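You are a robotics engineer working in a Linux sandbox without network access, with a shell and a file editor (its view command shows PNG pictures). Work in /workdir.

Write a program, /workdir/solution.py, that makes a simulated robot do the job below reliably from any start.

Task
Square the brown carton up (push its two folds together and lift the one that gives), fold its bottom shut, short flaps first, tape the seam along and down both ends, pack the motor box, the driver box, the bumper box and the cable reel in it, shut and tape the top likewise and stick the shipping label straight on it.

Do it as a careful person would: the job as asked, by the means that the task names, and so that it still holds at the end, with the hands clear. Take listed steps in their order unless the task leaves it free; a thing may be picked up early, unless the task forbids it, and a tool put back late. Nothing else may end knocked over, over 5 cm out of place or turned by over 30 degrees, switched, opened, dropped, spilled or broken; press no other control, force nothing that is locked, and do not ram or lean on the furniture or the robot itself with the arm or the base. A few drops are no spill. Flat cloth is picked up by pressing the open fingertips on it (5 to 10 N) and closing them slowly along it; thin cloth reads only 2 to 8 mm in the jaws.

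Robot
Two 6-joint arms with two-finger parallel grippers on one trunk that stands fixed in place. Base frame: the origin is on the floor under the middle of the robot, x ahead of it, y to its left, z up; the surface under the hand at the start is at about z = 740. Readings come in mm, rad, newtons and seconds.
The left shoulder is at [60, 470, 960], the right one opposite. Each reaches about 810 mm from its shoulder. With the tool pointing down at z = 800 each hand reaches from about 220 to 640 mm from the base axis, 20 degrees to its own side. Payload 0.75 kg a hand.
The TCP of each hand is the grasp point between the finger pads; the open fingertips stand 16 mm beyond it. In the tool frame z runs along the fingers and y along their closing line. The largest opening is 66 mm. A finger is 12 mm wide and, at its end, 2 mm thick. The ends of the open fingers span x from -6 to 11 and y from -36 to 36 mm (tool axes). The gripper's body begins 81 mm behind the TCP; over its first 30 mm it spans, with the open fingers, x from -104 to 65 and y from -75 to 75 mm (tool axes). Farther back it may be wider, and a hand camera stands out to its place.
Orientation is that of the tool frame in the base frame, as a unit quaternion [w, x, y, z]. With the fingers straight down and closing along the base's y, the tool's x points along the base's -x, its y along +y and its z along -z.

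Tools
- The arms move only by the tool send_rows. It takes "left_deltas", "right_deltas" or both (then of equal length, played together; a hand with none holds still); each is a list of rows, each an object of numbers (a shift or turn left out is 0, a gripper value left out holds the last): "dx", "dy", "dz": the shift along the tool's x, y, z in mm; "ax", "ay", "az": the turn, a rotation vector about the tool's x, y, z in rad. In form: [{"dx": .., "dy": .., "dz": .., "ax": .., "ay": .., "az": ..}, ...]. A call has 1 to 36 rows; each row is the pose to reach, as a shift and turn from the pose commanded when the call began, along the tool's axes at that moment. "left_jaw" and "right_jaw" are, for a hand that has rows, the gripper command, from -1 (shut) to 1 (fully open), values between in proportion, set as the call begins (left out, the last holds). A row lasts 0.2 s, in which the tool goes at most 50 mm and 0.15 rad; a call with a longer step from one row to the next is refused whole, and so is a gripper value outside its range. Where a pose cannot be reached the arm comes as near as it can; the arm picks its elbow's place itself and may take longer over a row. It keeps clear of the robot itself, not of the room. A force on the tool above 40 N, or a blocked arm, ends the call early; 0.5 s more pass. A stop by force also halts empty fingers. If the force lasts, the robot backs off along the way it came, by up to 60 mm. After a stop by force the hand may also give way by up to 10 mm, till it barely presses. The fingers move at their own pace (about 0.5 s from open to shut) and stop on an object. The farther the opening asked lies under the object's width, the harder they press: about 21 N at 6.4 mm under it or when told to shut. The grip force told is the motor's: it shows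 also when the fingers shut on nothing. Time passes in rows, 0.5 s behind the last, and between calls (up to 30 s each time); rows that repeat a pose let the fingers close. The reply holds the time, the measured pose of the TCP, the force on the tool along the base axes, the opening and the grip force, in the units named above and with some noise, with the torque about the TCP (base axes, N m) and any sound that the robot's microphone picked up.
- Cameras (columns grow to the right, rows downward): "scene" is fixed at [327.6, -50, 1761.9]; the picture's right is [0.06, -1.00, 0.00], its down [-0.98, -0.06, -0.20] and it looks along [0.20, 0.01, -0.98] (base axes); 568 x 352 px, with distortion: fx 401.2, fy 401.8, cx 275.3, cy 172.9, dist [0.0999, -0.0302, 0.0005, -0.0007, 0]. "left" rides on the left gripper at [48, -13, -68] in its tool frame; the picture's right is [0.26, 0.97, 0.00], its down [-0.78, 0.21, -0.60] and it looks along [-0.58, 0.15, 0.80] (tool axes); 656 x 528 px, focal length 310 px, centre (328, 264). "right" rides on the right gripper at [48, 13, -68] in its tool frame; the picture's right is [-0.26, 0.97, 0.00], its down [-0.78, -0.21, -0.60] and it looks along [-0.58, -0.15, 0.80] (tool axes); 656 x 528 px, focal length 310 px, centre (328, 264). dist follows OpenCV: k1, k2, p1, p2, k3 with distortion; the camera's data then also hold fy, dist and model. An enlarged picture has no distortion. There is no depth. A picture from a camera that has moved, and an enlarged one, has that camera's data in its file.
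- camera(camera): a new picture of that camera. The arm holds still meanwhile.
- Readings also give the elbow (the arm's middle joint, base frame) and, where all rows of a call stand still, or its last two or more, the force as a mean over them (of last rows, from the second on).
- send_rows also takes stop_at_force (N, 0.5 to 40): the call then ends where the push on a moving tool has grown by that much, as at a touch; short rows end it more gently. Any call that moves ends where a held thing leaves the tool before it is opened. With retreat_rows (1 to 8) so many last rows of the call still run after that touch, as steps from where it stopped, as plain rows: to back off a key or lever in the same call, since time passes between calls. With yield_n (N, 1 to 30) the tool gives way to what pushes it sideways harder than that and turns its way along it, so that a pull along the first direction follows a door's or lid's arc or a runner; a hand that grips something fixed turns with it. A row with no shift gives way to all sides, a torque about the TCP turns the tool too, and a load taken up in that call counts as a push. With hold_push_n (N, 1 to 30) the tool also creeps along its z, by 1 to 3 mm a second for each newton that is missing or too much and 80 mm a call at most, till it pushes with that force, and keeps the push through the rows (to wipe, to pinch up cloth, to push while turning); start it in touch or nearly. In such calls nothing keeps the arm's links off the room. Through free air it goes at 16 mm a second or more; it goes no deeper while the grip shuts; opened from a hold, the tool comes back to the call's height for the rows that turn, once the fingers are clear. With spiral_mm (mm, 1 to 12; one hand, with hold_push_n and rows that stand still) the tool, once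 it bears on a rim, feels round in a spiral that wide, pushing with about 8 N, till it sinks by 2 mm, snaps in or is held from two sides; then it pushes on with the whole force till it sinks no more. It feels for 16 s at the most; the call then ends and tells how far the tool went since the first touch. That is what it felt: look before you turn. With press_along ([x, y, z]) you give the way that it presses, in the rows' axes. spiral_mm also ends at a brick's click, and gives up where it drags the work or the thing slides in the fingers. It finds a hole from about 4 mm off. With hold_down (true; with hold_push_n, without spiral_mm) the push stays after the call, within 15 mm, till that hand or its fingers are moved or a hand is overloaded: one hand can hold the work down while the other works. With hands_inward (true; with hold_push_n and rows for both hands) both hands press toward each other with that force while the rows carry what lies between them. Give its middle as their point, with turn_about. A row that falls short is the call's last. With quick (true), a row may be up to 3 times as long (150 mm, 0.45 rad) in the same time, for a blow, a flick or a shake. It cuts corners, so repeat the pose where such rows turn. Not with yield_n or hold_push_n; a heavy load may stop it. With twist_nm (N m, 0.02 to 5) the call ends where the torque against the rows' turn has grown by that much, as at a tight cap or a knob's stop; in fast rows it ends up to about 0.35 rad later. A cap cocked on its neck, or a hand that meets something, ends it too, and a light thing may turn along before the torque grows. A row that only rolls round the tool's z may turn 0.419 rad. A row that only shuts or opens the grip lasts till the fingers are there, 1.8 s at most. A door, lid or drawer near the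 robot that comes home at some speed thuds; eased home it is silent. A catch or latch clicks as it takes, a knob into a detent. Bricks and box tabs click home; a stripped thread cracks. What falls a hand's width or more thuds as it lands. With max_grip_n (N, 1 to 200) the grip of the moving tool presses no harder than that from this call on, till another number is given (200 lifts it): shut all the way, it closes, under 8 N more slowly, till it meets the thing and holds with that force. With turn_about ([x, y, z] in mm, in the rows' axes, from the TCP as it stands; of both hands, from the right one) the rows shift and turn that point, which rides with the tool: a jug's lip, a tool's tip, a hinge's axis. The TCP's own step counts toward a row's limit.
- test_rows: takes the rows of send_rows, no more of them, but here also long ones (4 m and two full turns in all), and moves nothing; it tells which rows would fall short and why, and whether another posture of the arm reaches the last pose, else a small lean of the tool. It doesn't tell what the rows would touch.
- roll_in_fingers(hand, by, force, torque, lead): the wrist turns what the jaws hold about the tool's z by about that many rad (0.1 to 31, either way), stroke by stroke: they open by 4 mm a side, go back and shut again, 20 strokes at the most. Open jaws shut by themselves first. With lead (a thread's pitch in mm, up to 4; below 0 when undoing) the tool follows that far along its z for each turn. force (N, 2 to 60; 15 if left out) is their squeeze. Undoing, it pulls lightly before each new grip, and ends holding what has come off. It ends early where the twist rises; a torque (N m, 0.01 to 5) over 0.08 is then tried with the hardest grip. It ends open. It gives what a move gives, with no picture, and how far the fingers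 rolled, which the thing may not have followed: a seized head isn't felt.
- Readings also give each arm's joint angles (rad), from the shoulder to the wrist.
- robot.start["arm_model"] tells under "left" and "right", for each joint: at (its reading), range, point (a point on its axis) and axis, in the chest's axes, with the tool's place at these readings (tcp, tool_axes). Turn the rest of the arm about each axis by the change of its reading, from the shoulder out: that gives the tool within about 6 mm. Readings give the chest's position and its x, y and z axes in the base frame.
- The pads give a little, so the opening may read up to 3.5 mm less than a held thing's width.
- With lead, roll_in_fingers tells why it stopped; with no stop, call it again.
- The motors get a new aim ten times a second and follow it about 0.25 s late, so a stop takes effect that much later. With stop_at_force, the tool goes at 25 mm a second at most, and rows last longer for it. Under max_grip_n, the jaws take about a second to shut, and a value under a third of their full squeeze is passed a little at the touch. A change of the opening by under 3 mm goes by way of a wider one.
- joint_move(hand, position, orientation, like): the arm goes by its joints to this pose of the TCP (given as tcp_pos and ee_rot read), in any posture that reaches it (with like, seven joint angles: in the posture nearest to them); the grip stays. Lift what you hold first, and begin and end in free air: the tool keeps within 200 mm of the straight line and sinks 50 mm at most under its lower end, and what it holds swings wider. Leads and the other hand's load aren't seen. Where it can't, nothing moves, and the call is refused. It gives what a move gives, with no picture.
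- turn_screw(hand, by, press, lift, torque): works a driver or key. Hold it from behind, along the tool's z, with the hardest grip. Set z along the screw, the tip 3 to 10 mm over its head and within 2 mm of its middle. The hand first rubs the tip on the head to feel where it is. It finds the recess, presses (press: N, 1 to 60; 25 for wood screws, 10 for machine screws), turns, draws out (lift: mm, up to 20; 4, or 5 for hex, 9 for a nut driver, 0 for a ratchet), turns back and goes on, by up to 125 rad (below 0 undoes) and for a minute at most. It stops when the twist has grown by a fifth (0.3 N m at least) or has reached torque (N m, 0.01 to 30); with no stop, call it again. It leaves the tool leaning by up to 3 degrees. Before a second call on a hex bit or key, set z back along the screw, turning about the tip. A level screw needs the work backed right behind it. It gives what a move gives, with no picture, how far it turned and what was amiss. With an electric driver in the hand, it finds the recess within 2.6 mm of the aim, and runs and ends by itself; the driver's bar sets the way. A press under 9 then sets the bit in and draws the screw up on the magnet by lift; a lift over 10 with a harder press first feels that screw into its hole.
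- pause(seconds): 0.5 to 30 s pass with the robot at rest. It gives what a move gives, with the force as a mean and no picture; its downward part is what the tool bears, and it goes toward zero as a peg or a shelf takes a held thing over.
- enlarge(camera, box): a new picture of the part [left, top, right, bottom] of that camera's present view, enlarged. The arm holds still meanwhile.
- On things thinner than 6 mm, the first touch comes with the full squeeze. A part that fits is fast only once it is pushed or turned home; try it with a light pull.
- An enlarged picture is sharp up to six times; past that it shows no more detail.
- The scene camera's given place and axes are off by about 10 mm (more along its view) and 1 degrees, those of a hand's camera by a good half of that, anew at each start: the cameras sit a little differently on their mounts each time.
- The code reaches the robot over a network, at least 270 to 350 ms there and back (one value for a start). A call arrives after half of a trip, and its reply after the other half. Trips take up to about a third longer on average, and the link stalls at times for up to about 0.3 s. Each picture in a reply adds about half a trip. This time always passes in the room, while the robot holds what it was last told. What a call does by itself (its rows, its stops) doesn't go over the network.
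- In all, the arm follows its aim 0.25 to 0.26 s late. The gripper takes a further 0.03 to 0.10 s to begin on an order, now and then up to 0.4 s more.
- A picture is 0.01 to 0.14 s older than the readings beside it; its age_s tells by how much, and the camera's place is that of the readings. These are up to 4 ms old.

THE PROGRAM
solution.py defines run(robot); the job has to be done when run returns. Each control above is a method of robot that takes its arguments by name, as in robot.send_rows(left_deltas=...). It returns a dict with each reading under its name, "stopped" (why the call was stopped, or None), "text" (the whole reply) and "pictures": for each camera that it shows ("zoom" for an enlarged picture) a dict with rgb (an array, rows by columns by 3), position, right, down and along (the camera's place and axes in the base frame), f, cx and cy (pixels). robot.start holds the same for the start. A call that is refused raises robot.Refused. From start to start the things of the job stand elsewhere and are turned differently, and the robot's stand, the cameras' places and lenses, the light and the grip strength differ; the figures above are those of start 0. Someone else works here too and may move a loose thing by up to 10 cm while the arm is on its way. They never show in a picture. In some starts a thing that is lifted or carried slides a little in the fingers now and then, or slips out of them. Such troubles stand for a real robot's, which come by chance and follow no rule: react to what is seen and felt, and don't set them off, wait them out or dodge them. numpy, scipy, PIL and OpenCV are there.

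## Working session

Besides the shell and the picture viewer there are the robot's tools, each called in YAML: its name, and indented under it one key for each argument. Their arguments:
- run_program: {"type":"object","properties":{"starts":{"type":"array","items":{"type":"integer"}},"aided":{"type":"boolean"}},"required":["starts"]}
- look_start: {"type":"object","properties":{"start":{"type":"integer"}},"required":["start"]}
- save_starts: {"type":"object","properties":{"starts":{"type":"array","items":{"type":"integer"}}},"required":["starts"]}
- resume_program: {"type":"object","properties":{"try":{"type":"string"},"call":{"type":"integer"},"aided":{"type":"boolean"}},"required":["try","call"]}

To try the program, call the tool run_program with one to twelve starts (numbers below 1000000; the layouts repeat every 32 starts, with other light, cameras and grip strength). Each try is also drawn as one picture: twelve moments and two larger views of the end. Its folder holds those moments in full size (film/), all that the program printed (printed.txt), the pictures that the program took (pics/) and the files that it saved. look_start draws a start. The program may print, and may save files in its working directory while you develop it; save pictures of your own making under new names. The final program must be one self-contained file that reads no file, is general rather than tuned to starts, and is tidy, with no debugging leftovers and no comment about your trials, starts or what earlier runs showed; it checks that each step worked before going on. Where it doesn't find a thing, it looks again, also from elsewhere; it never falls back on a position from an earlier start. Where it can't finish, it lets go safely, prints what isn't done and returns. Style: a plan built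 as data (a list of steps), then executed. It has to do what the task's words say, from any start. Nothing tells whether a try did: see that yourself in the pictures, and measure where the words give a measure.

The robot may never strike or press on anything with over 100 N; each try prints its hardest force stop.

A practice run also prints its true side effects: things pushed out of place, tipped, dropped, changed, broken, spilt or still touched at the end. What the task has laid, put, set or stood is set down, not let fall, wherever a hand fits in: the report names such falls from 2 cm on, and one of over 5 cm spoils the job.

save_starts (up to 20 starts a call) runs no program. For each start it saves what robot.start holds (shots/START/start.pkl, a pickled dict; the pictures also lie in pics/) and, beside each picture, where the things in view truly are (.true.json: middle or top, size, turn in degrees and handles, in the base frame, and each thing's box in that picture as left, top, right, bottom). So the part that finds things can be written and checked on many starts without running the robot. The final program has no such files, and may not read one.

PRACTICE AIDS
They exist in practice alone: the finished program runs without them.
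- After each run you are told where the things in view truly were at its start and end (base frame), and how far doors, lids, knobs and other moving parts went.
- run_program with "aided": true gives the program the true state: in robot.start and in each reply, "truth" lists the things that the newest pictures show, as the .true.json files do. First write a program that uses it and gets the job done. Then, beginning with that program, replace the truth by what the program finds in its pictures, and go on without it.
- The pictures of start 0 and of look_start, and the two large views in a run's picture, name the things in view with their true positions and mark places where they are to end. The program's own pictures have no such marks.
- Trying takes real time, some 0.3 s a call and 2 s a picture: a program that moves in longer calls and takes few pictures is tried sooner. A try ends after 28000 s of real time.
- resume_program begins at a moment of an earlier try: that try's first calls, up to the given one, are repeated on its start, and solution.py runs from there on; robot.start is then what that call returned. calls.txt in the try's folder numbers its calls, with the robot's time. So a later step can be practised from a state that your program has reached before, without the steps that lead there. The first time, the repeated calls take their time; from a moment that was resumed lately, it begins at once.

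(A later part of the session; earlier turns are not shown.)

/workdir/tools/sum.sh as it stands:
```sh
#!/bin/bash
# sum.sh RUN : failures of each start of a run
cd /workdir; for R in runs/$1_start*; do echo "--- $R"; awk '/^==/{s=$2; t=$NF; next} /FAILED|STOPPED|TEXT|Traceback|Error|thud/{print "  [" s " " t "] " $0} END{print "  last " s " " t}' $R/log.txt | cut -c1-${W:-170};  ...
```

run_program:
  starts: [24,25,26,27,29,30,31,128,77,80,102,113]
  aided: true

```text
start 24: the program ran to its end; ended at 1056 s after 429 calls; force stops 0; side effects: none; picture: runs/080_start24/film.png
truly, at the start (base frame, mm): brown carton middle [470.0, -175.0, 742.0], turned -90.0 degrees; motor box middle [575.0, 163.0, 759.0], turned -173.0 degrees; brown carton inside top [428.0, -175.0, 818.0], turned -90.0 degrees; driver box middle [362.0, 61.0, 751.0], turned 76.0 degrees; bumper box middle [448.0, 79.0, 756.0], turned -112.0 degrees; cable reel middle [461.0, 174.0, 757.0], turned -75.0 degrees; shipping label middle [600.0, 50.0, 815.0], turned -90.0 degrees; brown carton back wall middle [470.0, -325.0, 751.0], turned to 178.0 degrees (shut 90.0, open 0.0); brown carton back bottom flap middle [384.0, -325.0, 751.0], turned to 0.0 degrees (shut 90.0, open 0.0); brown carton back top flap middle [556.0, -325.0, 751.0], turned to 0.0 degrees (shut 90.0, open 0.0); brown carton front bottom flap middle [384.0, -175.0, 742.0], turned to 0.0 degrees (shut 90.0, open 0.0); brown carton left wall middle [470.0, -140.0, 748.0], turned to 2.0 degrees (shut 90.0, open 0.0); brown carton left bottom flap middle [388.0, -140.0, 748.0], turned to 0.0 degrees (shut 90.0, open 0.0); brown carton front top flap middle [556.0, -175.0, 742.0], turned to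 0.0 degrees (shut 90.0, open 0.0); brown carton left top flap middle [552.0, -140.0, 748.0], turned to 0.0 degrees (shut 90.0, open 0.0); red tape gun middle [504.0, -563.0, 769.0], turned 5.0 degrees
truly, at the end (base frame, mm): brown carton middle [398.0, -171.0, 790.0], turned 128.0 degrees; shipping label middle [443.0, -137.0, 840.0], turned -140.0 degrees; red tape gun middle [510.0, -562.0, 769.0], turned 5.0 degrees
truly, parts that move: brown carton back wall turns from 90 (shut) to 0 (open) degrees: 178 at the start, 45 to 178 on the way, 92.5 at the end; brown carton back bottom flap turns from 90 (shut) to 0 (open) degrees: 0 at the start, -2.7 to 90.4 on the way, 90 at the end; brown carton back top flap turns from 90 (shut) to 0 (open) degrees: 0 at the start, -1.6 to 90.4 on the way, 90.2 at the end; brown carton front bottom flap turns from 90 (shut) to 0 (open) degrees: 0 at the start, -0.1 to 90.3 on the way, 90 at the end; brown carton left wall turns from 90 (shut) to 0 (open) degrees: 2 at the start, 2 to 135 on the way, 87.5 at the end; brown carton left bottom flap turns from 90 (shut) to 0 (open) degrees: 0 at the start, 0 to 150 on the way, 89.7 at the end; brown carton front top flap turns from 90 (shut) to 0 (open) degrees: 0 at the start, -0.6 to 90.3 on the way, 90.2 at the end; brown carton left top flap turns from 90 (shut) to 0 (open) degrees: 0 at the start, -1.1 to 149.9 on the way, 89.9 at the end

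start 25: the program ran to its end; ended at 1028 s after 403 calls; force stops 0; side effects: none; picture: runs/080_start25/film.png
truly, at the start (base frame, mm): brown carton middle [420.0, -69.0, 742.0], turned -80.0 degrees; motor box middle [340.0, 265.0, 759.0], turned -125.0 degrees; brown carton inside top [378.0, -76.0, 818.0], turned -80.0 degrees; driver box middle [461.0, 223.0, 751.0], turned 178.0 degrees; bumper box middle [315.0, 155.0, 756.0], turned -128.0 degrees; cable reel middle [454.0, 126.0, 757.0], turned 24.0 degrees; shipping label middle [572.0, 126.0, 815.0], turned -88.0 degrees; brown carton left bottom flap middle [333.0, -48.0, 748.0], turned to 0.0 degrees (shut 90.0, open 0.0); brown carton front bottom flap middle [335.0, -83.0, 742.0], turned to 0.0 degrees (shut 90.0, open 0.0); brown carton left wall middle [414.0, -34.0, 748.0], turned to 2.0 degrees (shut 90.0, open 0.0); brown carton back bottom flap middle [360.0, -231.0, 751.0], turned to 0.0 degrees (shut 90.0, open 0.0); brown carton back wall middle [445.0, -217.0, 751.0], turned to 178.0 degrees (shut 90.0, open 0.0); brown carton left top flap middle [495.0, -20.0, 748.0], turned to 0.0 degrees (shut 90.0, open 0.0); brown carton front top flap middle [505.0, -54.0, 742.0], turned to 0.0 degrees (shut 90.0, open 0.0); brown carton back top flap middle [530.0, -202.0, 751.0], turned to 0.0 degrees (shut 90.0, open 0.0); label feeder middle [598.0, 127.0, 777.0], turned -88.0 degrees
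truly, at the end (base frame, mm): brown carton middle [394.0, -181.0, 790.0], turned 139.0 degrees; shipping label middle [427.0, -142.0, 840.0], turned -131.0 degrees; red tape gun middle [486.0, -506.0, 769.0], turned 28.0 degrees
truly, parts that move: brown carton left bottom flap turns from 90 (shut) to 0 (open) degrees: 0 at the start, 0 to 149.8 on the way, 89.7 at the end; brown carton front bottom flap turns from 90 (shut) to 0 (open) degrees: 0 at the start, -0.1 to 90.3 on the way, 90 at the end; brown carton left wall turns from 90 (shut) to 0 (open) degrees: 2 at the start, 2 to 135 on the way, 87.5 at the end; brown carton back bottom flap turns from 90 (shut) to 0 (open) degrees: 0 at the start, -4.6 to 90.4 on the way, 90 at the end; brown carton back wall turns from 90 (shut) to 0 (open) degrees: 178 at the start, 45 to 178 on the way, 92.5 at the end; brown carton left top flap turns from 90 (shut) to 0 (open) degrees: 0 at the start, -1.1 to 150.2 on the way, 89.9 at the end; brown carton front top flap turns from 90 (shut) to 0 (open) degrees: 0 at the start, -0.4 to 90.3 on the way, 90.2 at the end; brown carton back top flap turns from 90 (shut) to 0 (open) degrees: 0 at the start, -0.1 to 90.3 on the way, 90.2 at the end

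start 26: the program ran to its end; ended at 1008 s after 398 calls; force stops 0; side effects: none; picture: runs/080_start26/film.png
truly, at the start (base frame, mm): brown carton middle [470.0, -75.0, 742.0], turned -90.0 degrees; motor box middle [344.0, 121.0, 759.0], turned 34.0 degrees; brown carton inside top [428.0, -75.0, 818.0], turned -90.0 degrees; driver box middle [546.0, 274.0, 751.0], turned -87.0 degrees; bumper box middle [496.0, 115.0, 756.0], turned -67.0 degrees; cable reel middle [364.0, 305.0, 757.0], turned 94.0 degrees; shipping label middle [600.0, 150.0, 815.0], turned -90.0 degrees; brown carton front bottom flap middle [384.0, -75.0, 742.0], turned to 0.0 degrees (shut 90.0, open 0.0); brown carton left bottom flap middle [388.0, -40.0, 748.0], turned to 0.0 degrees (shut 90.0, open 0.0); brown carton back bottom flap middle [384.0, -225.0, 751.0], turned to 0.0 degrees (shut 90.0, open 0.0); brown carton left wall middle [470.0, -40.0, 748.0], turned to 2.0 degrees (shut 90.0, open 0.0); label feeder middle [626.0, 150.0, 777.0], turned -90.0 degrees; brown carton back wall middle [470.0, -225.0, 751.0], turned to 178.0 degrees (shut 90.0, open 0.0); brown carton left top flap middle [552.0, -40.0, 748.0], turned to 0.0 degrees (shut 90.0, open 0.0); brown carton front top flap middle [556.0, -75.0, 742.0], turned to 0.0 degrees (shut 90.0, open 0.0); brown carton back top flap middle [556.0, -225.0, 751.0], turned to 0.0 degrees (shut 90.0, open 0.0)
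truly, at the end (base frame, mm): brown carton middle [389.0, -183.0, 790.0], turned 138.0 degrees; shipping label middle [421.0, -144.0, 840.0], turned -132.0 degrees; red tape gun middle [503.0, -463.0, 769.0], turned 5.0 degrees
truly, parts that move: brown carton front bottom flap turns from 90 (shut) to 0 (open) degrees: 0 at the start, -0.1 to 90.4 on the way, 90 at the end; brown carton left bottom flap turns from 90 (shut) to 0 (open) degrees: 0 at the start, 0 to 151.9 on the way, 89.7 at the end; brown carton back bottom flap turns from 90 (shut) to 0 (open) degrees: 0 at the start, -2.9 to 90.4 on the way, 90 at the end; brown carton left wall turns from 90 (shut) to 0 (open) degrees: 2 at the start, 2 to 135 on the way, 87.4 at the end; brown carton back wall turns from 90 (shut) to 0 (open) degrees: 178 at the start, 45 to 178 on the way, 92.6 at the end; brown carton left top flap turns from 90 (shut) to 0 (open) degrees: 0 at the start, -1.5 to 155.2 on the way, 93.7 at the end; brown carton front top flap turns from 90 (shut) to 0 (open) degrees: 0 at the start, 0 to 90.4 on the way, 90.3 at the end; brown carton back top flap turns from 90 (shut) to 0 (open) degrees: 0 at the start, -0.1 to 90.4 on the way, 90.2 at the end

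start 27: the program ran to its end; ended at 988 s after 388 calls; force stops 0; side effects: none; picture: runs/080_start27/film.png
truly, at the start (base frame, mm): motor box middle [409.0, 134.0, 759.0], turned 89.0 degrees; brown carton inside top [432.0, -75.0, 818.0], turned -138.0 degrees; driver box middle [314.0, 160.0, 751.0], turned 47.0 degrees; bumper box middle [431.0, 352.0, 756.0], turned -178.0 degrees; cable reel middle [438.0, 270.0, 757.0], turned -98.0 degrees; shipping label middle [540.0, 183.0, 815.0], turned -76.0 degrees; brown carton front bottom flap middle [402.0, -42.0, 742.0], turned to 0.0 degrees (shut 90.0, open 0.0); brown carton back bottom flap middle [290.0, -142.0, 751.0], turned to 0.0 degrees (shut 90.0, open 0.0); brown carton left bottom flap middle [431.0, -22.0, 748.0], turned to 0.0 degrees (shut 90.0, open 0.0); brown carton back wall middle [348.0, -206.0, 751.0], turned to 178.0 degrees (shut 90.0, open 0.0); brown carton left wall middle [486.0, -83.0, 748.0], turned to 2.0 degrees (shut 90.0, open 0.0); brown carton front top flap middle [517.0, -171.0, 742.0], turned to 0.0 degrees (shut 90.0, open 0.0); label feeder middle [565.0, 189.0, 777.0], turned -76.0 degrees; brown carton left top flap middle [541.0, -145.0, 748.0], turned to 0.0 degrees (shut 90.0, open 0.0); brown carton back top flap middle [405.0, -271.0, 751.0], turned to 0.0 degrees (shut 90.0, open 0.0); red tape gun middle [453.0, -442.0, 769.0], turned 19.0 degrees
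truly, at the end (base frame, mm): brown carton middle [398.0, -183.0, 790.0], turned 138.0 degrees; shipping label middle [428.0, -143.0, 840.0], turned -132.0 degrees; red tape gun middle [453.0, -442.0, 769.0], turned 20.0 degrees
truly, parts that move: brown carton front bottom flap turns from 90 (shut) to 0 (open) degrees: 0 at the start, -0.1 to 90.4 on the way, 90 at the end; brown carton back bottom flap turns from 90 (shut) to 0 (open) degrees: 0 at the start, -1.9 to 90.4 on the way, 90 at the end; brown carton left bottom flap turns from 90 (shut) to 0 (open) degrees: 0 at the start, 0 to 149.4 on the way, 89.7 at the end; brown carton back wall turns from 90 (shut) to 0 (open) degrees: 178 at the start, 45 to 178 on the way, 92.6 at the end; brown carton left wall turns from 90 (shut) to 0 (open) degrees: 2 at the start, 2 to 135 on the way, 87.4 at the end; brown carton front top flap turns from 90 (shut) to 0 (open) degrees: 0 at the start, -0.1 to 90.4 on the way, 90.3 at the end; brown carton left top flap turns from 90 (shut) to 0 (open) degrees: 0 at the start, -2.2 to 151.9 on the way, 91.3 at the end; brown carton back top flap turns from 90 (shut) to 0 (open) degrees: 0 at the start, -0.7 to 90.4 on the way, 90.2 at the end

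start 29: the program ran to its end; ended at 993 s after 384 calls; force stops 0; side effects: none; picture: runs/080_start29/film.png
truly, at the start (base frame, mm): brown carton middle [483.0, -10.0, 742.0], turned -94.0 degrees; motor box middle [337.0, 227.0, 759.0], turned 97.0 degrees; brown carton inside top [441.0, -7.0, 818.0], turned -94.0 degrees; driver box middle [491.0, 183.0, 751.0], turned -126.0 degrees; bumper box middle [366.0, 334.0, 756.0], turned -94.0 degrees; cable reel middle [494.0, 327.0, 757.0], turned 54.0 degrees; shipping label middle [598.0, 235.0, 815.0], turned -94.0 degrees; brown carton left bottom flap middle [403.0, 32.0, 748.0], turned to 0.0 degrees (shut 90.0, open 0.0); brown carton front bottom flap middle [396.0, -3.0, 742.0], turned to 0.0 degrees (shut 90.0, open 0.0); brown carton back bottom flap middle [385.0, -153.0, 751.0], turned to 0.0 degrees (shut 90.0, open 0.0); brown carton left wall middle [485.0, 25.0, 748.0], turned to 2.0 degrees (shut 90.0, open 0.0); brown carton back wall middle [471.0, -159.0, 751.0], turned to 178.0 degrees (shut 90.0, open 0.0); brown carton left top flap middle [567.0, 19.0, 748.0], turned to 0.0 degrees (shut 90.0, open 0.0); brown carton front top flap middle [569.0, -17.0, 742.0], turned to 0.0 degrees (shut 90.0, open 0.0); brown carton back top flap middle [557.0, -166.0, 751.0], turned to 0.0 degrees (shut 90.0, open 0.0); label feeder middle [624.0, 233.0, 777.0], turned -94.0 degrees
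truly, at the end (base frame, mm): brown carton middle [403.0, -181.0, 790.0], turned 142.0 degrees; shipping label middle [432.0, -144.0, 840.0], turned -128.0 degrees; red tape gun middle [502.0, -454.0, 769.0], turned 7.0 degrees
truly, parts that move: brown carton left bottom flap turns from 90 (shut) to 0 (open) degrees: 0 at the start, 0 to 151.1 on the way, 89.7 at the end; brown carton front bottom flap turns from 90 (shut) to 0 (open) degrees: 0 at the start, -0.1 to 90.4 on the way, 90 at the end; brown carton back bottom flap turns from 90 (shut) to 0 (open) degrees: 0 at the start, -5.5 to 90.3 on the way, 90 at the end; brown carton left wall turns from 90 (shut) to 0 (open) degrees: 2 at the start, 2 to 135 on the way, 87.4 at the end; brown carton back wall turns from 90 (shut) to 0 (open) degrees: 178 at the start, 45 to 178 on the way, 92.6 at the end; brown carton left top flap turns from 90 (shut) to 0 (open) degrees: 0 at the start, 0 to 154.6 on the way, 91.3 at the end; brown carton front top flap turns from 90 (shut) to 0 (open) degrees: 0 at the start, -0.1 to 90.4 on the way, 90.2 at the end; brown carton back top flap turns from 90 (shut) to 0 (open) degrees: 0 at the start, -0.3 to 90.4 on the way, 90.2 at the end

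start 30: the program ran to its end; ended at 1037 s after 415 calls; force stops 0; side effects: none; picture: runs/080_start30/film.png
truly, at the start (base frame, mm): brown carton middle [439.0, -220.0, 742.0], turned -115.0 degrees; motor box middle [332.0, 109.0, 759.0], turned 68.0 degrees; brown carton inside top [401.0, -203.0, 818.0], turned -115.0 degrees; driver box middle [399.0, 235.0, 751.0], turned -21.0 degrees; bumper box middle [520.0, -25.0, 756.0], turned 12.0 degrees; cable reel middle [398.0, -20.0, 757.0], turned -132.0 degrees; shipping label middle [534.0, 116.0, 815.0], turned -76.0 degrees; brown carton back wall middle [376.0, -356.0, 751.0], turned to 178.0 degrees (shut 90.0, open 0.0); brown carton back top flap middle [454.0, -393.0, 751.0], turned to 0.0 degrees (shut 90.0, open 0.0); brown carton left wall middle [454.0, -189.0, 748.0], turned to 2.0 degrees (shut 90.0, open 0.0); brown carton front top flap middle [517.0, -257.0, 742.0], turned to 0.0 degrees (shut 90.0, open 0.0); brown carton left top flap middle [528.0, -223.0, 748.0], turned to 0.0 degrees (shut 90.0, open 0.0); brown carton back bottom flap middle [297.0, -320.0, 751.0], turned to 0.0 degrees (shut 90.0, open 0.0); brown carton front bottom flap middle [360.0, -184.0, 742.0], turned to 0.0 degrees (shut 90.0, open 0.0); brown carton left bottom flap middle [379.0, -154.0, 748.0], turned to 0.0 degrees (shut 90.0, open 0.0); label feeder middle [559.0, 122.0, 777.0], turned -76.0 degrees
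truly, at the end (base frame, mm): brown carton middle [390.0, -175.0, 790.0], turned 135.0 degrees; shipping label middle [424.0, -138.0, 840.0], turned -135.0 degrees; red tape gun middle [515.0, -568.0, 769.0], turned 3.0 degrees
truly, parts that move: brown carton back wall turns from 90 (shut) to 0 (open) degrees: 178 at the start, 45 to 178 on the way, 91.9 at the end; brown carton back top flap turns from 90 (shut) to 0 (open) degrees: 0 at the start, -0.3 to 90.3 on the way, 90.2 at the end; brown carton left wall turns from 90 (shut) to 0 (open) degrees: 2 at the start, 2 to 135 on the way, 88.1 at the end; brown carton front top flap turns from 90 (shut) to 0 (open) degrees: 0 at the start, 0 to 90.3 on the way, 90.2 at the end; brown carton left top flap turns from 90 (shut) to 0 (open) degrees: 0 at the start, -1.2 to 150.5 on the way, 89.9 at the end; brown carton back bottom flap turns from 90 (shut) to 0 (open) degrees: 0 at the start, -3.3 to 90.3 on the way, 90 at the end; brown carton front bottom flap turns from 90 (shut) to 0 (open) degrees: 0 at the start, -0.1 to 90.3 on the way, 90 at the end; brown carton left bottom flap turns from 90 (shut) to 0 (open) degrees: 0 at the start, 0 to 151.3 on the way, 89.7 at the end

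start 31: the program ran to its end; ended at 213 s after 94 calls; force stops 5, the hardest at 59 N; side effects: none; picture: runs/080_start31/film.png
truly, at the start (base frame, mm): brown carton middle [481.0, -162.0, 742.0], turned -91.0 degrees; motor box middle [325.0, 112.0, 759.0], turned -70.0 degrees; brown carton inside top [439.0, -161.0, 818.0], turned -91.0 degrees; driver box middle [402.0, 216.0, 751.0], turned 63.0 degrees; bumper box middle [454.0, 41.0, 756.0], turned 111.0 degrees; cable reel middle [529.0, 166.0, 757.0], turned -28.0 degrees; shipping label middle [550.0, 50.0, 815.0], turned -90.0 degrees; brown carton front bottom flap middle [395.0, -160.0, 742.0], turned to 0.0 degrees (shut 90.0, open 0.0); brown carton left bottom flap middle [400.0, -125.0, 748.0], turned to 0.0 degrees (shut 90.0, open 0.0); brown carton back bottom flap middle [392.0, -310.0, 751.0], turned to 0.0 degrees (shut 90.0, open 0.0); brown carton left wall middle [482.0, -127.0, 748.0], turned to 2.0 degrees (shut 90.0, open 0.0); brown carton back wall middle [478.0, -312.0, 751.0], turned to 178.0 degrees (shut 90.0, open 0.0); brown carton left top flap middle [564.0, -128.0, 748.0], turned to 0.0 degrees (shut 90.0, open 0.0); brown carton front top flap middle [568.0, -163.0, 742.0], turned to 0.0 degrees (shut 90.0, open 0.0); brown carton back top flap middle [564.0, -313.0, 751.0], turned to 0.0 degrees (shut 90.0, open 0.0); label feeder middle [576.0, 50.0, 777.0], turned -90.0 degrees
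truly, at the end (base frame, mm): brown carton middle [481.0, -162.0, 742.0], turned -91.0 degrees; motor box middle [299.0, 282.0, 759.0], turned -39.0 degrees; brown carton inside top [439.0, -161.0, 818.0], turned -91.0 degrees; driver box middle [402.0, 216.0, 751.0], turned 63.0 degrees; bumper box middle [454.0, 41.0, 756.0], turned 111.0 degrees; cable reel middle [529.0, 166.0, 757.0], turned -28.0 degrees; shipping label middle [550.0, 50.0, 815.0], turned -90.0 degrees; red tape gun middle [454.0, -563.0, 769.0], turned 5.0 degrees; brown carton right bottom flap middle [395.0, -345.0, 744.0], turned to -0.0 degrees (shut 90.0, open 0.0); brown carton back bottom flap middle [392.0, -310.0, 751.0], turned to 0.0 degrees (shut 90.0, open 0.0)
truly, parts that move: brown carton front bottom flap turns from 90 (shut) to 0 (open) degrees: 0 at the start, 0 to 0 on the way, 0 at the end; brown carton left bottom flap turns from 90 (shut) to 0 (open) degrees: 0 at the start, 0 to 0 on the way, 0 at the end; brown carton back bottom flap turns from 90 (shut) to 0 (open) degrees: 0 at the start, 0 to 0 on the way, 0 at the end; brown carton left wall turns from 90 (shut) to 0 (open) degrees: 2 at the start, 2 to 2 on the way, 2 at the end; brown carton back wall turns from 90 (shut) to 0 (open) degrees: 178 at the start, 178 to 178 on the way, 178 at the end; brown carton left top flap turns from 90 (shut) to 0 (open) degrees: 0 at the start, 0 to 0 on the way, 0 at the end; brown carton front top flap turns from 90 (shut) to 0 (open) degrees: 0 at the start, 0 to 0 on the way, 0 at the end; brown carton back top flap turns from 90 (shut) to 0 (open) degrees: 0 at the start, 0 to 0 on the way, 0 at the end

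start 128: the program ran to its end; ended at 1040 s after 425 calls; force stops 0; side effects: none; picture: runs/080_start128/film.png
truly, at the start (base frame, mm): brown carton middle [531.0, -189.0, 742.0], turned -88.0 degrees; motor box middle [410.0, 20.0, 759.0], turned -157.0 degrees; brown carton inside top [489.0, -190.0, 818.0], turned -88.0 degrees; driver box middle [425.0, 108.0, 751.0], turned 159.0 degrees; bumper box middle [428.0, 198.0, 756.0], turned 180.0 degrees; cable reel middle [541.0, 239.0, 757.0], turned 179.0 degrees; shipping label middle [655.0, 112.0, 815.0], turned -118.0 degrees; brown carton left bottom flap middle [447.0, -156.0, 748.0], turned to 0.0 degrees (shut 90.0, open 0.0); brown carton front bottom flap middle [445.0, -191.0, 742.0], turned to 0.0 degrees (shut 90.0, open 0.0); brown carton left wall middle [530.0, -154.0, 748.0], turned to 2.0 degrees (shut 90.0, open 0.0); brown carton back bottom flap middle [449.0, -341.0, 751.0], turned to 0.0 degrees (shut 90.0, open 0.0); brown carton left top flap middle [612.0, -151.0, 748.0], turned to 0.0 degrees (shut 90.0, open 0.0); brown carton back wall middle [535.0, -339.0, 751.0], turned to 178.0 degrees (shut 90.0, open 0.0); brown carton front top flap middle [617.0, -186.0, 742.0], turned to 0.0 degrees (shut 90.0, open 0.0); brown carton back top flap middle [622.0, -336.0, 751.0], turned to 0.0 degrees (shut 90.0, open 0.0); label feeder middle [678.0, 100.0, 777.0], turned -118.0 degrees
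truly, at the end (base frame, mm): brown carton middle [398.0, -166.0, 790.0], turned 136.0 degrees; shipping label middle [431.0, -128.0, 840.0], turned -134.0 degrees; red tape gun middle [532.0, -536.0, 769.0], turned -3.0 degrees
truly, parts that move: brown carton left bottom flap turns from 90 (shut) to 0 (open) degrees: 0 at the start, 0 to 150.6 on the way, 89.7 at the end; brown carton front bottom flap turns from 90 (shut) to 0 (open) degrees: 0 at the start, -0.1 to 90.3 on the way, 90 at the end; brown carton left wall turns from 90 (shut) to 0 (open) degrees: 2 at the start, 2 to 135 on the way, 87.4 at the end; brown carton back bottom flap turns from 90 (shut) to 0 (open) degrees: 0 at the start, -3.4 to 90.3 on the way, 90 at the end; brown carton left top flap turns from 90 (shut) to 0 (open) degrees: 0 at the start, -1.6 to 151.8 on the way, 91.7 at the end; brown carton back wall turns from 90 (shut) to 0 (open) degrees: 178 at the start, 45 to 178 on the way, 92.6 at the end; brown carton front top flap turns from 90 (shut) to 0 (open) degrees: 0 at the start, -0.5 to 90.4 on the way, 90.2 at the end; brown carton back top flap turns from 90 (shut) to 0 (open) degrees: 0 at the start, -0.1 to 90.4 on the way, 90.2 at the end

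start 77: the program ran to its end; ended at 1028 s after 409 calls; force stops 0; side effects: none; picture: runs/080_start77/film.png
truly, at the start (base frame, mm): motor box middle [412.0, 168.0, 759.0], turned -177.0 degrees; brown carton inside top [428.0, -78.0, 818.0], turned -79.0 degrees; driver box middle [528.0, 319.0, 751.0], turned 66.0 degrees; bumper box middle [531.0, 220.0, 756.0], turned -152.0 degrees; cable reel middle [529.0, 114.0, 757.0], turned 119.0 degrees; shipping label middle [683.0, 199.0, 815.0], turned -113.0 degrees; brown carton left bottom flap middle [382.0, -51.0, 748.0], turned to 0.0 degrees (shut 90.0, open 0.0); brown carton front bottom flap middle [384.0, -87.0, 742.0], turned to 0.0 degrees (shut 90.0, open 0.0); brown carton left wall middle [463.0, -36.0, 748.0], turned to 2.0 degrees (shut 90.0, open 0.0); brown carton back bottom flap middle [412.0, -234.0, 751.0], turned to 0.0 degrees (shut 90.0, open 0.0); label feeder middle [707.0, 189.0, 777.0], turned -113.0 degrees; brown carton back wall middle [497.0, -218.0, 751.0], turned to 178.0 degrees (shut 90.0, open 0.0); brown carton left top flap middle [544.0, -21.0, 748.0], turned to 0.0 degrees (shut 90.0, open 0.0); brown carton front top flap middle [554.0, -55.0, 742.0], turned to 0.0 degrees (shut 90.0, open 0.0); brown carton back top flap middle [582.0, -202.0, 751.0], turned to 0.0 degrees (shut 90.0, open 0.0)
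truly, at the end (base frame, mm): brown carton middle [396.0, -169.0, 790.0], turned 135.0 degrees; shipping label middle [431.0, -130.0, 840.0], turned -135.0 degrees
truly, parts that move: brown carton left bottom flap turns from 90 (shut) to 0 (open) degrees: 0 at the start, 0 to 148.5 on the way, 89.7 at the end; brown carton front bottom flap turns from 90 (shut) to 0 (open) degrees: 0 at the start, -0.1 to 90.4 on the way, 90 at the end; brown carton left wall turns from 90 (shut) to 0 (open) degrees: 2 at the start, 2 to 135 on the way, 87.5 at the end; brown carton back bottom flap turns from 90 (shut) to 0 (open) degrees: 0 at the start, -4 to 90.4 on the way, 90 at the end; brown carton back wall turns from 90 (shut) to 0 (open) degrees: 178 at the start, 45 to 178 on the way, 92.5 at the end; brown carton left top flap turns from 90 (shut) to 0 (open) degrees: 0 at the start, -1.3 to 150.9 on the way, 90.5 at the end; brown carton front top flap turns from 90 (shut) to 0 (open) degrees: 0 at the start, -3.3 to 90.4 on the way, 90.3 at the end; brown carton back top flap turns from 90 (shut) to 0 (open) degrees: 0 at the start, -0.4 to 90.3 on the way, 90.2 at the end

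start 80: the program ran to its end; ended at 388 s after 170 calls; force stops 0; side effects: none; picture: runs/080_start80/film.png
truly, at the start (base frame, mm): brown carton middle [485.0, -91.0, 742.0], turned -82.0 degrees; motor box middle [455.0, 283.0, 759.0], turned -120.0 degrees; brown carton inside top [443.0, -97.0, 818.0], turned -82.0 degrees; driver box middle [343.0, 216.0, 751.0], turned -173.0 degrees; bumper box middle [425.0, 89.0, 756.0], turned -88.0 degrees; cable reel middle [518.0, 178.0, 757.0], turned -144.0 degrees; shipping label middle [639.0, 117.0, 815.0], turned -73.0 degrees; brown carton left bottom flap middle [398.0, -68.0, 748.0], turned to 0.0 degrees (shut 90.0, open 0.0); brown carton front bottom flap middle [399.0, -103.0, 742.0], turned to 0.0 degrees (shut 90.0, open 0.0); brown carton left wall middle [480.0, -57.0, 748.0], turned to 2.0 degrees (shut 90.0, open 0.0); brown carton back bottom flap middle [420.0, -252.0, 751.0], turned to 0.0 degrees (shut 90.0, open 0.0); brown carton back wall middle [505.0, -240.0, 751.0], turned to 178.0 degrees (shut 90.0, open 0.0); brown carton left top flap middle [561.0, -45.0, 748.0], turned to 0.0 degrees (shut 90.0, open 0.0); brown carton front top flap middle [570.0, -80.0, 742.0], turned to 0.0 degrees (shut 90.0, open 0.0); brown carton back top flap middle [591.0, -228.0, 751.0], turned to 0.0 degrees (shut 90.0, open 0.0)
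truly, at the end (base frame, mm): motor box middle [455.0, 283.0, 759.0], turned -120.0 degrees; brown carton inside top [443.0, -115.0, 906.0], turned 143.0 degrees; driver box middle [343.0, 216.0, 751.0], turned -173.0 degrees; bumper box middle [329.0, 342.0, 756.0], turned 21.0 degrees; cable reel middle [518.0, 178.0, 757.0], turned -144.0 degrees; shipping label middle [639.0, 117.0, 815.0], turned -73.0 degrees; red tape gun middle [491.0, -529.0, 769.0], turned -2.0 degrees
truly, parts that move: brown carton left bottom flap turns from 90 (shut) to 0 (open) degrees: 0 at the start, 0 to 151.5 on the way, 90.4 at the end; brown carton front bottom flap turns from 90 (shut) to 0 (open) degrees: 0 at the start, -0.1 to 90.3 on the way, 52.3 at the end; brown carton left wall turns from 90 (shut) to 0 (open) degrees: 2 at the start, 2 to 135 on the way, 88.5 at the end; brown carton back bottom flap turns from 90 (shut) to 0 (open) degrees: 0 at the start, -5.1 to 90.3 on the way, 52.2 at the end; brown carton back wall turns from 90 (shut) to 0 (open) degrees: 178 at the start, 45 to 178 on the way, 91.5 at the end; brown carton left top flap turns from 90 (shut) to 0 (open) degrees: 0 at the start, 0 to 0 on the way, 0 at the end; brown carton front top flap turns from 90 (shut) to 0 (open) degrees: 0 at the start, 0 to 1.6 on the way, 0.4 at the end; brown carton back top flap turns from 90 (shut) to 0 (open) degrees: 0 at the start, -0.3 to 3.7 on the way, 0.9 at the end

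start 102: the program ran to its end; ended at 1121 s after 440 calls; force stops 0; side effects: none; picture: runs/080_start102/film.png
truly, at the start (base frame, mm): brown carton middle [392.0, -237.0, 742.0], turned -98.0 degrees; motor box middle [355.0, -3.0, 759.0], turned 9.0 degrees; brown carton inside top [350.0, -231.0, 818.0], turned -98.0 degrees; driver box middle [383.0, 123.0, 751.0], turned -131.0 degrees; bumper box middle [607.0, -77.0, 756.0], turned -29.0 degrees; cable reel middle [438.0, -67.0, 757.0], turned 155.0 degrees; shipping label middle [499.0, 78.0, 815.0], turned -87.0 degrees; brown carton back wall middle [372.0, -385.0, 751.0], turned to 178.0 degrees (shut 90.0, open 0.0); brown carton back top flap middle [458.0, -397.0, 751.0], turned to 0.0 degrees (shut 90.0, open 0.0); brown carton back bottom flap middle [287.0, -374.0, 751.0], turned to 0.0 degrees (shut 90.0, open 0.0); brown carton front top flap middle [477.0, -248.0, 742.0], turned to 0.0 degrees (shut 90.0, open 0.0); brown carton left wall middle [397.0, -202.0, 748.0], turned to 2.0 degrees (shut 90.0, open 0.0); brown carton front bottom flap middle [306.0, -225.0, 742.0], turned to 0.0 degrees (shut 90.0, open 0.0); brown carton left top flap middle [478.0, -213.0, 748.0], turned to 0.0 degrees (shut 90.0, open 0.0); brown carton left bottom flap middle [315.0, -191.0, 748.0], turned to 0.0 degrees (shut 90.0, open 0.0); red tape gun middle [360.0, -653.0, 769.0], turned 3.0 degrees
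truly, at the end (base frame, mm): brown carton middle [392.0, -183.0, 790.0], turned 137.0 degrees; shipping label middle [424.0, -144.0, 840.0], turned -133.0 degrees; red tape gun middle [360.0, -651.0, 769.0], turned 3.0 degrees
truly, parts that move: brown carton back wall turns from 90 (shut) to 0 (open) degrees: 178 at the start, 45 to 178 on the way, 92.6 at the end; brown carton back top flap turns from 90 (shut) to 0 (open) degrees: 0 at the start, -0.9 to 90.3 on the way, 90.2 at the end; brown carton back bottom flap turns from 90 (shut) to 0 (open) degrees: 0 at the start, -2.3 to 90.3 on the way, 90 at the end; brown carton front top flap turns from 90 (shut) to 0 (open) degrees: 0 at the start, 0 to 90.3 on the way, 90.2 at the end; brown carton left wall turns from 90 (shut) to 0 (open) degrees: 2 at the start, 2 to 135 on the way, 87.4 at the end; brown carton front bottom flap turns from 90 (shut) to 0 (open) degrees: 0 at the start, -0.1 to 90.3 on the way, 90 at the end; brown carton left top flap turns from 90 (shut) to 0 (open) degrees: 0 at the start, -1.4 to 151 on the way, 90 at the end; brown carton left bottom flap turns from 90 (shut) to 0 (open) degrees: 0 at the start, 0 to 152.8 on the way, 89.7 at the end

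start 113: the program ran to its end; ended at 1081 s after 442 calls; force stops 0; side effects: none; picture: runs/080_start113/film.png
truly, at the start (base frame, mm): brown carton middle [436.0, -45.0, 742.0], turned -107.0 degrees; motor box middle [353.0, 147.0, 759.0], turned 111.0 degrees; brown carton inside top [395.0, -33.0, 818.0], turned -107.0 degrees; driver box middle [357.0, 241.0, 751.0], turned -12.0 degrees; bumper box middle [454.0, 151.0, 756.0], turned -95.0 degrees; cable reel middle [411.0, 404.0, 757.0], turned -97.0 degrees; shipping label middle [550.0, 284.0, 815.0], turned -113.0 degrees; brown carton left bottom flap middle [367.0, 12.0, 748.0], turned to 0.0 degrees (shut 90.0, open 0.0); brown carton front bottom flap middle [353.0, -20.0, 742.0], turned to 0.0 degrees (shut 90.0, open 0.0); label feeder middle [574.0, 274.0, 777.0], turned -113.0 degrees; brown carton back bottom flap middle [309.0, -164.0, 751.0], turned to 0.0 degrees (shut 90.0, open 0.0); brown carton left wall middle [446.0, -12.0, 748.0], turned to 2.0 degrees (shut 90.0, open 0.0); brown carton back wall middle [392.0, -189.0, 751.0], turned to 178.0 degrees (shut 90.0, open 0.0); brown carton left top flap middle [525.0, -36.0, 748.0], turned to 0.0 degrees (shut 90.0, open 0.0); brown carton front top flap middle [518.0, -71.0, 742.0], turned to 0.0 degrees (shut 90.0, open 0.0); brown carton back top flap middle [474.0, -214.0, 751.0], turned to 0.0 degrees (shut 90.0, open 0.0)
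truly, at the end (base frame, mm): brown carton middle [389.0, -180.0, 790.0], turned 134.0 degrees; shipping label middle [423.0, -144.0, 840.0], turned -136.0 degrees; red tape gun middle [416.0, -458.0, 769.0], turned 8.0 degrees
truly, parts that move: brown carton left bottom flap turns from 90 (shut) to 0 (open) degrees: 0 at the start, 0 to 148.7 on the way, 89.7 at the end; brown carton front bottom flap turns from 90 (shut) to 0 (open) degrees: 0 at the start, -0.1 to 90.4 on the way, 90 at the end; brown carton back bottom flap turns from 90 (shut) to 0 (open) degrees: 0 at the start, -3.1 to 90.4 on the way, 90 at the end; brown carton left wall turns from 90 (shut) to 0 (open) degrees: 2 at the start, 2 to 135 on the way, 87.4 at the end; brown carton back wall turns from 90 (shut) to 0 (open) degrees: 178 at the start, 45 to 178 on the way, 92.6 at the end; brown carton left top flap turns from 90 (shut) to 0 (open) degrees: 0 at the start, -0.6 to 149.9 on the way, 90.5 at the end; brown carton front top flap turns from 90 (shut) to 0 (open) degrees: 0 at the start, -0.1 to 90.4 on the way, 90.3 at the end; brown carton back top flap turns from 90 (shut) to 0 (open) degrees: 0 at the start, -0.6 to 90.3 on the way, 90.2 at the end
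```

```bash
cd /workdir; mkdir -p dev/bak/src080; cp src/*.py dev/bak/src080; tools/sum.sh 080
```

```text
--- runs/080_start102
  [6 t=373]    STOPPED 161 fold_short_flap:1634 stopped in row 5 (right hand): the held thing left the tool; the commanded pose is now the measured one
  [16 t=844]    STOPPED 349 fold_short_flap:1634 stopped in row 4 (right hand): the held thing left the tool; the commanded pose is now the measured one
  last 22 t=1118
--- runs/080_start113
  [1 t=79] FAILED the fingers have missed the motor box
  [5 t=278]    STOPPED 134 fold_short_flap:1634 stopped in row 5 (right hand): the held thing left the tool; the commanded pose is now the measured one
  [5 t=278]    STOPPED 135 fold_short_flap:1634 stopped in row 4 (right hand): the held thing left the tool; the commanded pose is now the measured one
  [6 t=316]    STOPPED 149 fold_short_flap:1634 stopped in row 5 (right hand): the held thing left the tool; the commanded pose is now the measured one
  [15 t=726]    STOPPED 329 fold_short_flap:1634 stopped in row 5 (right hand): the held thing left the tool; the commanded pose is now the measured one
  [16 t=794]    STOPPED 344 fold_short_flap:1634 stopped in row 5 (right hand): the held thing left the tool; the commanded pose is now the measured one
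  [19 t=990]    TEXT 412 take_label:1859 left hand out of reach, approached as far as the arm can: row 14 (row 14: the arm can't take that pose from this posture; short b
  [19 t=990] FAILED a move was stopped: out of reach
  last 22 t=1078
--- runs/080_start128
  [1 t=51] FAILED the driver box is not where it should be
  [6 t=283]    STOPPED 134 fold_short_flap:1634 stopped in row 5 (right hand): the held thing left the tool; the commanded pose is now the measured one
  [15 t=708]    STOPPED 321 fold_short_flap:1634 stopped in row 5 (right hand): the held thing left the tool; the commanded pose is now the measured one
  last 22 t=1037
--- runs/080_start24
  [5 t=257]    STOPPED 125 fold_short_flap:1634 stopped in row 5 (right hand): the held thing left the tool; the commanded pose is now the measured one
  [6 t=294]    STOPPED 140 fold_short_flap:1634 stopped in row 5 (right hand): the held thing left the tool; the commanded pose is now the measured one
  [15 t=703]    STOPPED 319 fold_short_flap:1634 stopped in row 4 (right hand): the held thing left the tool; the commanded pose is now the measured one
  last 22 t=1052
--- runs/080_start25
  [5 t=238]    STOPPED 113 fold_short_flap:1634 stopped in row 4 (right hand): the held thing left the tool; the commanded pose is now the measured one
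  [16 t=752]    STOPPED 314 fold_short_flap:1634 stopped in row 5 (right hand): the held thing left the tool; the commanded pose is now the measured one
  last 22 t=1024
--- runs/080_start26
  [1 t=53] FAILED the motor box is not where it should be
  [16 t=731]    STOPPED 307 fold_short_flap:1634 stopped in row 4 (right hand): the held thing left the tool; the commanded pose is now the measured one
  last 22 t=1004
--- runs/080_start27
  [5 t=206]    STOPPED 100 fold_short_flap:1634 stopped in row 4 (right hand): the held thing left the tool; the commanded pose is now the measured one
  last 22 t=985
--- runs/080_start29
  [16 t=713]    STOPPED 293 fold_short_flap:1634 stopped in row 4 (right hand): the held thing left the tool; the commanded pose is now the measured one
  last 22 t=989
--- runs/080_start30
  [6 t=307]    STOPPED 139 fold_short_flap:1634 stopped in row 4 (right hand): the held thing left the tool; the commanded pose is now the measured one
  last 22 t=1034
--- runs/080_start31
  [1 t=54]    STOPPED 48 pick:1356 stopped in row 6 (left hand): the force on the tool passed its limit at 59 N (the readings are from after the stop); the commanded pose
  [1 t=54] FAILED a move was stopped: stopped in row 6 (left hand): the force on the tool passed its limit at 59 N (the readings are from after the stop); the commanded p
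  [1 t=117]    STOPPED 58 pick:1356 stopped in row 6 (left hand): the force on the tool passed its limit at 51 N (the readings are from after the stop); the commanded pos
  [1 t=117] FAILED a move was stopped: stopped in row 6 (left hand): the force on the tool passed its limit at 51 N (the readings are from after the stop); the commanded 
  [1 t=141]    STOPPED 68 pick:1356 stopped in row 6 (left hand): the force on the tool passed its limit at 52 N (the readings are from after the stop); the commanded pos
  [1 t=141] FAILED a move was stopped: stopped in row 6 (left hand): the force on the tool passed its limit at 52 N (the readings are from after the stop); the commanded 
  [1 t=165]    STOPPED 78 pick:1356 stopped in row 6 (left hand): the force on the tool passed its limit at 50 N (the readings are from after the stop); the commanded pos
  [1 t=165] FAILED a move was stopped: stopped in row 6 (left hand): the force on the tool passed its limit at 50 N (the readings are from after the stop); the commanded 
  [1 t=189]    STOPPED 88 pick:1356 stopped in row 6 (left hand): the force on the tool passed its limit at 52 N (the readings are from after the stop); the commanded pos
  [1 t=189] FAILED a move was stopped: stopped in row 6 (left hand): the force on the tool passed its limit at 52 N (the readings are from after the stop); the commanded 
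  last 1 t=189
--- runs/080_start77
  [5 t=230]    STOPPED 112 fold_short_flap:1634 stopped in row 4 (right hand): the held thing left the tool; the commanded pose is now the measured one
  [16 t=752]    STOPPED 318 fold_short_flap:1634 stopped in row 4 (right hand): the held thing left the tool; the commanded pose is now the measured one
  last 22 t=1024
--- runs/080_start80
  [6 t=220]    STOPPED 100 fold_short_flap:1634 stopped in row 5 (right hand): the held thing left the tool; the commanded pose is now the measured one
  [8 t=294] FAILED the tape gun is not where it should be
  [8 t=314] FAILED the tape gun is not where it should be
  [8 t=332] FAILED the tape gun is not where it should be
  [8 t=351] FAILED the tape gun is not where it should be
  [8 t=369] FAILED the tape gun is not where it should be
  last 8 t=369
```

```bash
cd /workdir && awk '/^== 1 /{f=1} f' runs/080_start31/log.txt | head -42 | cut -c1-190; echo; awk '/^== 8 /{f=1} f' runs/080_start80/log.txt | head -36 | cut -c1-170; cat tools/show.py
```

```text
== 1 clear the way call 31 t=54
   PIC 22 n=32 scene find_flat:1325
   SEEN scene 0.64 motor box [326,107,759] ERR [1.3,-5.2,0.0] yaw -0 tilt 0
  [33 t=73] pick:1354 |l [327,103,832] e[-0.5,-0.4,0.0] F[-4,5,1] w66
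   PIC 23 n=34 left confirm:985
   SEEN left 0.99 motor box [325,111,759] ERR [-0.3,-1.4,0.0] yaw -0 tilt 0
  [35 t=76] pick:1356 |l [325,106,772] e[-0.9,-0.9,0.2] F[0,0,1] w66
  [36 t=78] pick:1357 |l [326,107,771] e[-0.3,-0.7,-0.9] F[1,-1,4] w47
  [37 t=80] pick:1361 |l [326,106,804] e[0.2,-0.9,2.0] F[0,1,-3] w47
  [38 t=82] set_down:1377 |l [302,278,822] e[-0.4,0.3,0.4] F[4,-4,-3] w47
   PIC 24 n=39 left check_hold:1005
   HOLD [0.4,-0.2,-1.2] 0.6deg motor box [300,281,811] ERR [1.6,-1.3,0.5] yaw -0 tilt 0
  [40 t=85] put:1368 |l [303,278,771] e[0.3,0.1,0.5] F[-2,0,9] w47
  [41 t=87] put:1372 |l [302,279,769] e[-1.1,1.3,-1.8] F[-1,0,3] w61
  [42 t=89] put:1373 |l [304,277,821] e[1.2,-0.4,0.6] F[1,0,-4] w61
  [43 t=92] clear_the_way:1442 |l [249,582,1079] e[-2.0,1.9,-1.1] F[0,0,-3] w61 |r [248,-580,1080] e[-2.8,-0.1,0.2] F[-1,0,2] w66
   PIC 25 n=44 scene clear_the_way:1443
   SEEN scene 0.98 motor box [299,281,759] ERR [0.3,-1.1,0.0] yaw 0 tilt 0
   PIC 26 n=45 scene find_flat:1325
   SEEN scene 0.89 bumper box [454,39,756] ERR [-0.3,-1.5,0.0] yaw -0 tilt 0
  [46 t=100] pick:1354 |l [454,33,826] e[-1.3,-3.7,0.2] F[-9,9,1] w66
   PIC 27 n=47 left confirm:985
   SEEN left 1.00 bumper box [454,39,756] ERR [-0.4,-1.5,0.0] yaw -1 tilt 0
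   STOPPED 48 pick:1356 stopped in row 6 (left hand): the force on the tool passed its limit at 59 N (the readings are from after the stop); the commanded pose is now the measured one
  [48 t=103] pick:1356 |l [453,32,817] e[0.0,0.0,0.0] F[-3,2,5] w66
FAILED a move was stopped: stopped in row 6 (left hand): the force on the tool passed its limit at 59 N (the readings are from after the stop); the commanded pose is now the measured one
  [49 t=104] withdraw:1935 |l [453,32,817] e[-0.3,-0.3,-0.0] F[-3,3,1] w66
  [50 t=106] withdraw:1935 |r [247,-580,1080] e[-3.1,-0.4,-0.2] F[-1,1,-1] w66
  [51 t=108] withdraw:1936 |l [455,29,873] e[2.5,-2.4,10.7] F[1,-1,-3] w66 |r [250,-581,1126] e[-0.6,-1.3,0.6] F[-3,2,-4] w66
  [53 t=115] withdraw:1942 |l [251,578,1079] e[0.1,-1.5,-1.1] F[4,2,3] w66
  [54 t=117] withdraw:1942 |r [248,-582,1081] e[-2.6,-1.7,1.4] F[4,-1,3] w66
== 1 clear the way call 54 t=117
   PIC 28 n=55 scene find_flat:1325
   SEEN scene 0.90 bumper box [454,40,756] ERR [-0.3,-1.5,0.0] yaw -0 tilt 0
  [56 t=124] pick:1354 |l [453,33,826] e[-1.5,-3.2,0.1] F[-5,5,1] w66
   PIC 29 n=57 left confirm:985
   SEEN left 1.00 bumper box [453,39,756] ERR [-1.1,-1.5,0.0] yaw -1 tilt 0
   STOPPED 58 pick:1356 stopped in row 6 (left hand): the force on the tool passed its limit at 51 N (the readings are from after the stop); the commanded pose is now the measured one
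  [58 t=128] pick:1356 |l [453,33,817] e[0.0,0.0,0.0] F[1,-3,4] w66
FAILED a move was stopped: stopped in row 6 (left hand): the force on the tool passed its limit at 51 N (the readings are from after the stop); the commanded pose is now the measured one
  [59 t=129] withdraw:1935 |l [454,32,820] e[0.3,-0.4,3.6] F[-10,11,0] w66
  [60 t=130] withdraw:1935 |r [247,-581,1080] e[-3.5,-1.4,0.4] F[1,0,-1] w66

== 8 tape the bottom call 120 t=294
   PIC 45 n=121 scene find_folded:1617
   SEEN scene 0.83 brown carton [447,-117,864] h-38 [88,93,52,92,53,0,0,0,0]
   PIC 46 n=122 scene find_square:1521
   SEEN scene 0.86 brown carton [447,-117,864] h-38 [89,93,52,92,53,0,0,0,0]
   PIC 47 n=123 scene find_flat:1325
   SEEN scene 0.59 tape gun [529,-525,769] ERR [70.6,-14.5,0.0] yaw -42 tilt 0
  [124 t=303] take_gun:1688 |r [611,-562,847] e[3.5,3.3,0.6] F[-11,2,0] w66
   PIC 48 n=125 right confirm:985
   SEEN right 0.12 tape gun [528,-525,769] ERR [69.6,-15.4,0.0] yaw -43 tilt 0
   SEEN right 0.12 tape gun [528,-525,769] ERR [69.6,-15.4,0.0] yaw -43 tilt 0
FAILED the tape gun is not where it should be
  [126 t=306] withdraw:1935 |l [251,576,1078] e[0.4,-3.9,-1.9] F[2,0,2] w25
  [127 t=307] withdraw:1935 |r [611,-562,847] e[4.0,3.2,0.3] F[-10,1,0] w66
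  [128 t=309] withdraw:1936 |l [252,578,1124] e[1.9,-2.2,-1.4] F[-2,-3,-3] w25 |r [610,-561,895] e[1.7,5.1,3.4] F[2,-1,-2] w66
  [129 t=310] withdraw:1942 |l [252,579,1079] e[1.0,-1.4,-1.0] F[3,1,2] w25
  [130 t=314] withdraw:1942 |r [250,-581,1081] e[-0.3,-0.7,1.3] F[4,0,2] w66
== 8 tape the bottom call 130 t=314
   PIC 49 n=131 scene find_folded:1617
   SEEN scene 0.86 brown carton [447,-117,864] h-38 [89,93,53,92,53,0,0,0,0]
   PIC 50 n=132 scene find_square:1521
   SEEN scene 0.85 brown carton [447,-117,864] h-38 [89,93,53,92,53,0,0,0,0]
   PIC 51 n=133 scene find_flat:1325
   SEEN scene 0.61 tape gun [529,-525,769] ERR [73.2,-9.1,0.0] yaw -33 tilt 0
  [134 t=321] take_gun:1688 |r [616,-548,846] e[3.3,4.3,-0.3] F[-11,0,0] w66
   PIC 52 n=135 right confirm:985
   SEEN right 0.03 tape gun [529,-525,769] ERR [72.1,-11.3,0.0] yaw -37 tilt 0
   SEEN right 0.03 tape gun [529,-525,769] ERR [72.1,-11.3,0.0] yaw -37 tilt 0
FAILED the tape gun is not where it should be
  [136 t=324] withdraw:1935 |l [252,579,1078] e[1.0,-0.9,-1.8] F[3,1,2] w50
  [137 t=325] withdraw:1935 |r [616,-548,846] e[3.6,4.3,-0.8] F[-7,1,0] w66
  [138 t=327] withdraw:1936 |l [252,580,1124] e[1.9,-0.4,-1.0] F[-3,-1,-4] w50 |r [617,-548,897] e[2.4,4.9,4.9] F[-1,0,-3] w66
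  [139 t=329] withdraw:1942 |l [252,579,1080] e[1.5,-0.6,0.2] F[3,2,2] w50
  [140 t=332] withdraw:1942 |r [250,-580,1081] e[-0.4,-0.2,0.9] F[3,0,2] w66
== 8 tape the bottom call 140 t=332
   PIC 53 n=141 scene find_folded:1617
# show.py cols width run:pic[l] ...   (l = labels) with the fit as stored after the picture
exec(open('/workdir/dev/off.py').read())
ims=[]; C={}
for a in sys.argv[3:]:
    r,k=a.split(':'); r=sorted(glob.glob(f'/workdir/runs/{os.environ.get("N","*")}_start{r}'))[-1].split('/')[-1]
    if r not in C: C[r]=shots(r)
    n=int(k.rstrip('lp')); b,v=bench_of(C[r][n-1])
    if k[-1]=='l': ims.append(labels(v))
    elif k[-1]=='p': ims.append(v.rgb)
    else: ims.append(draw(v,b.things,1))
sheet(ims,int(sys.argv[1]),int(sys.argv[2]))
```

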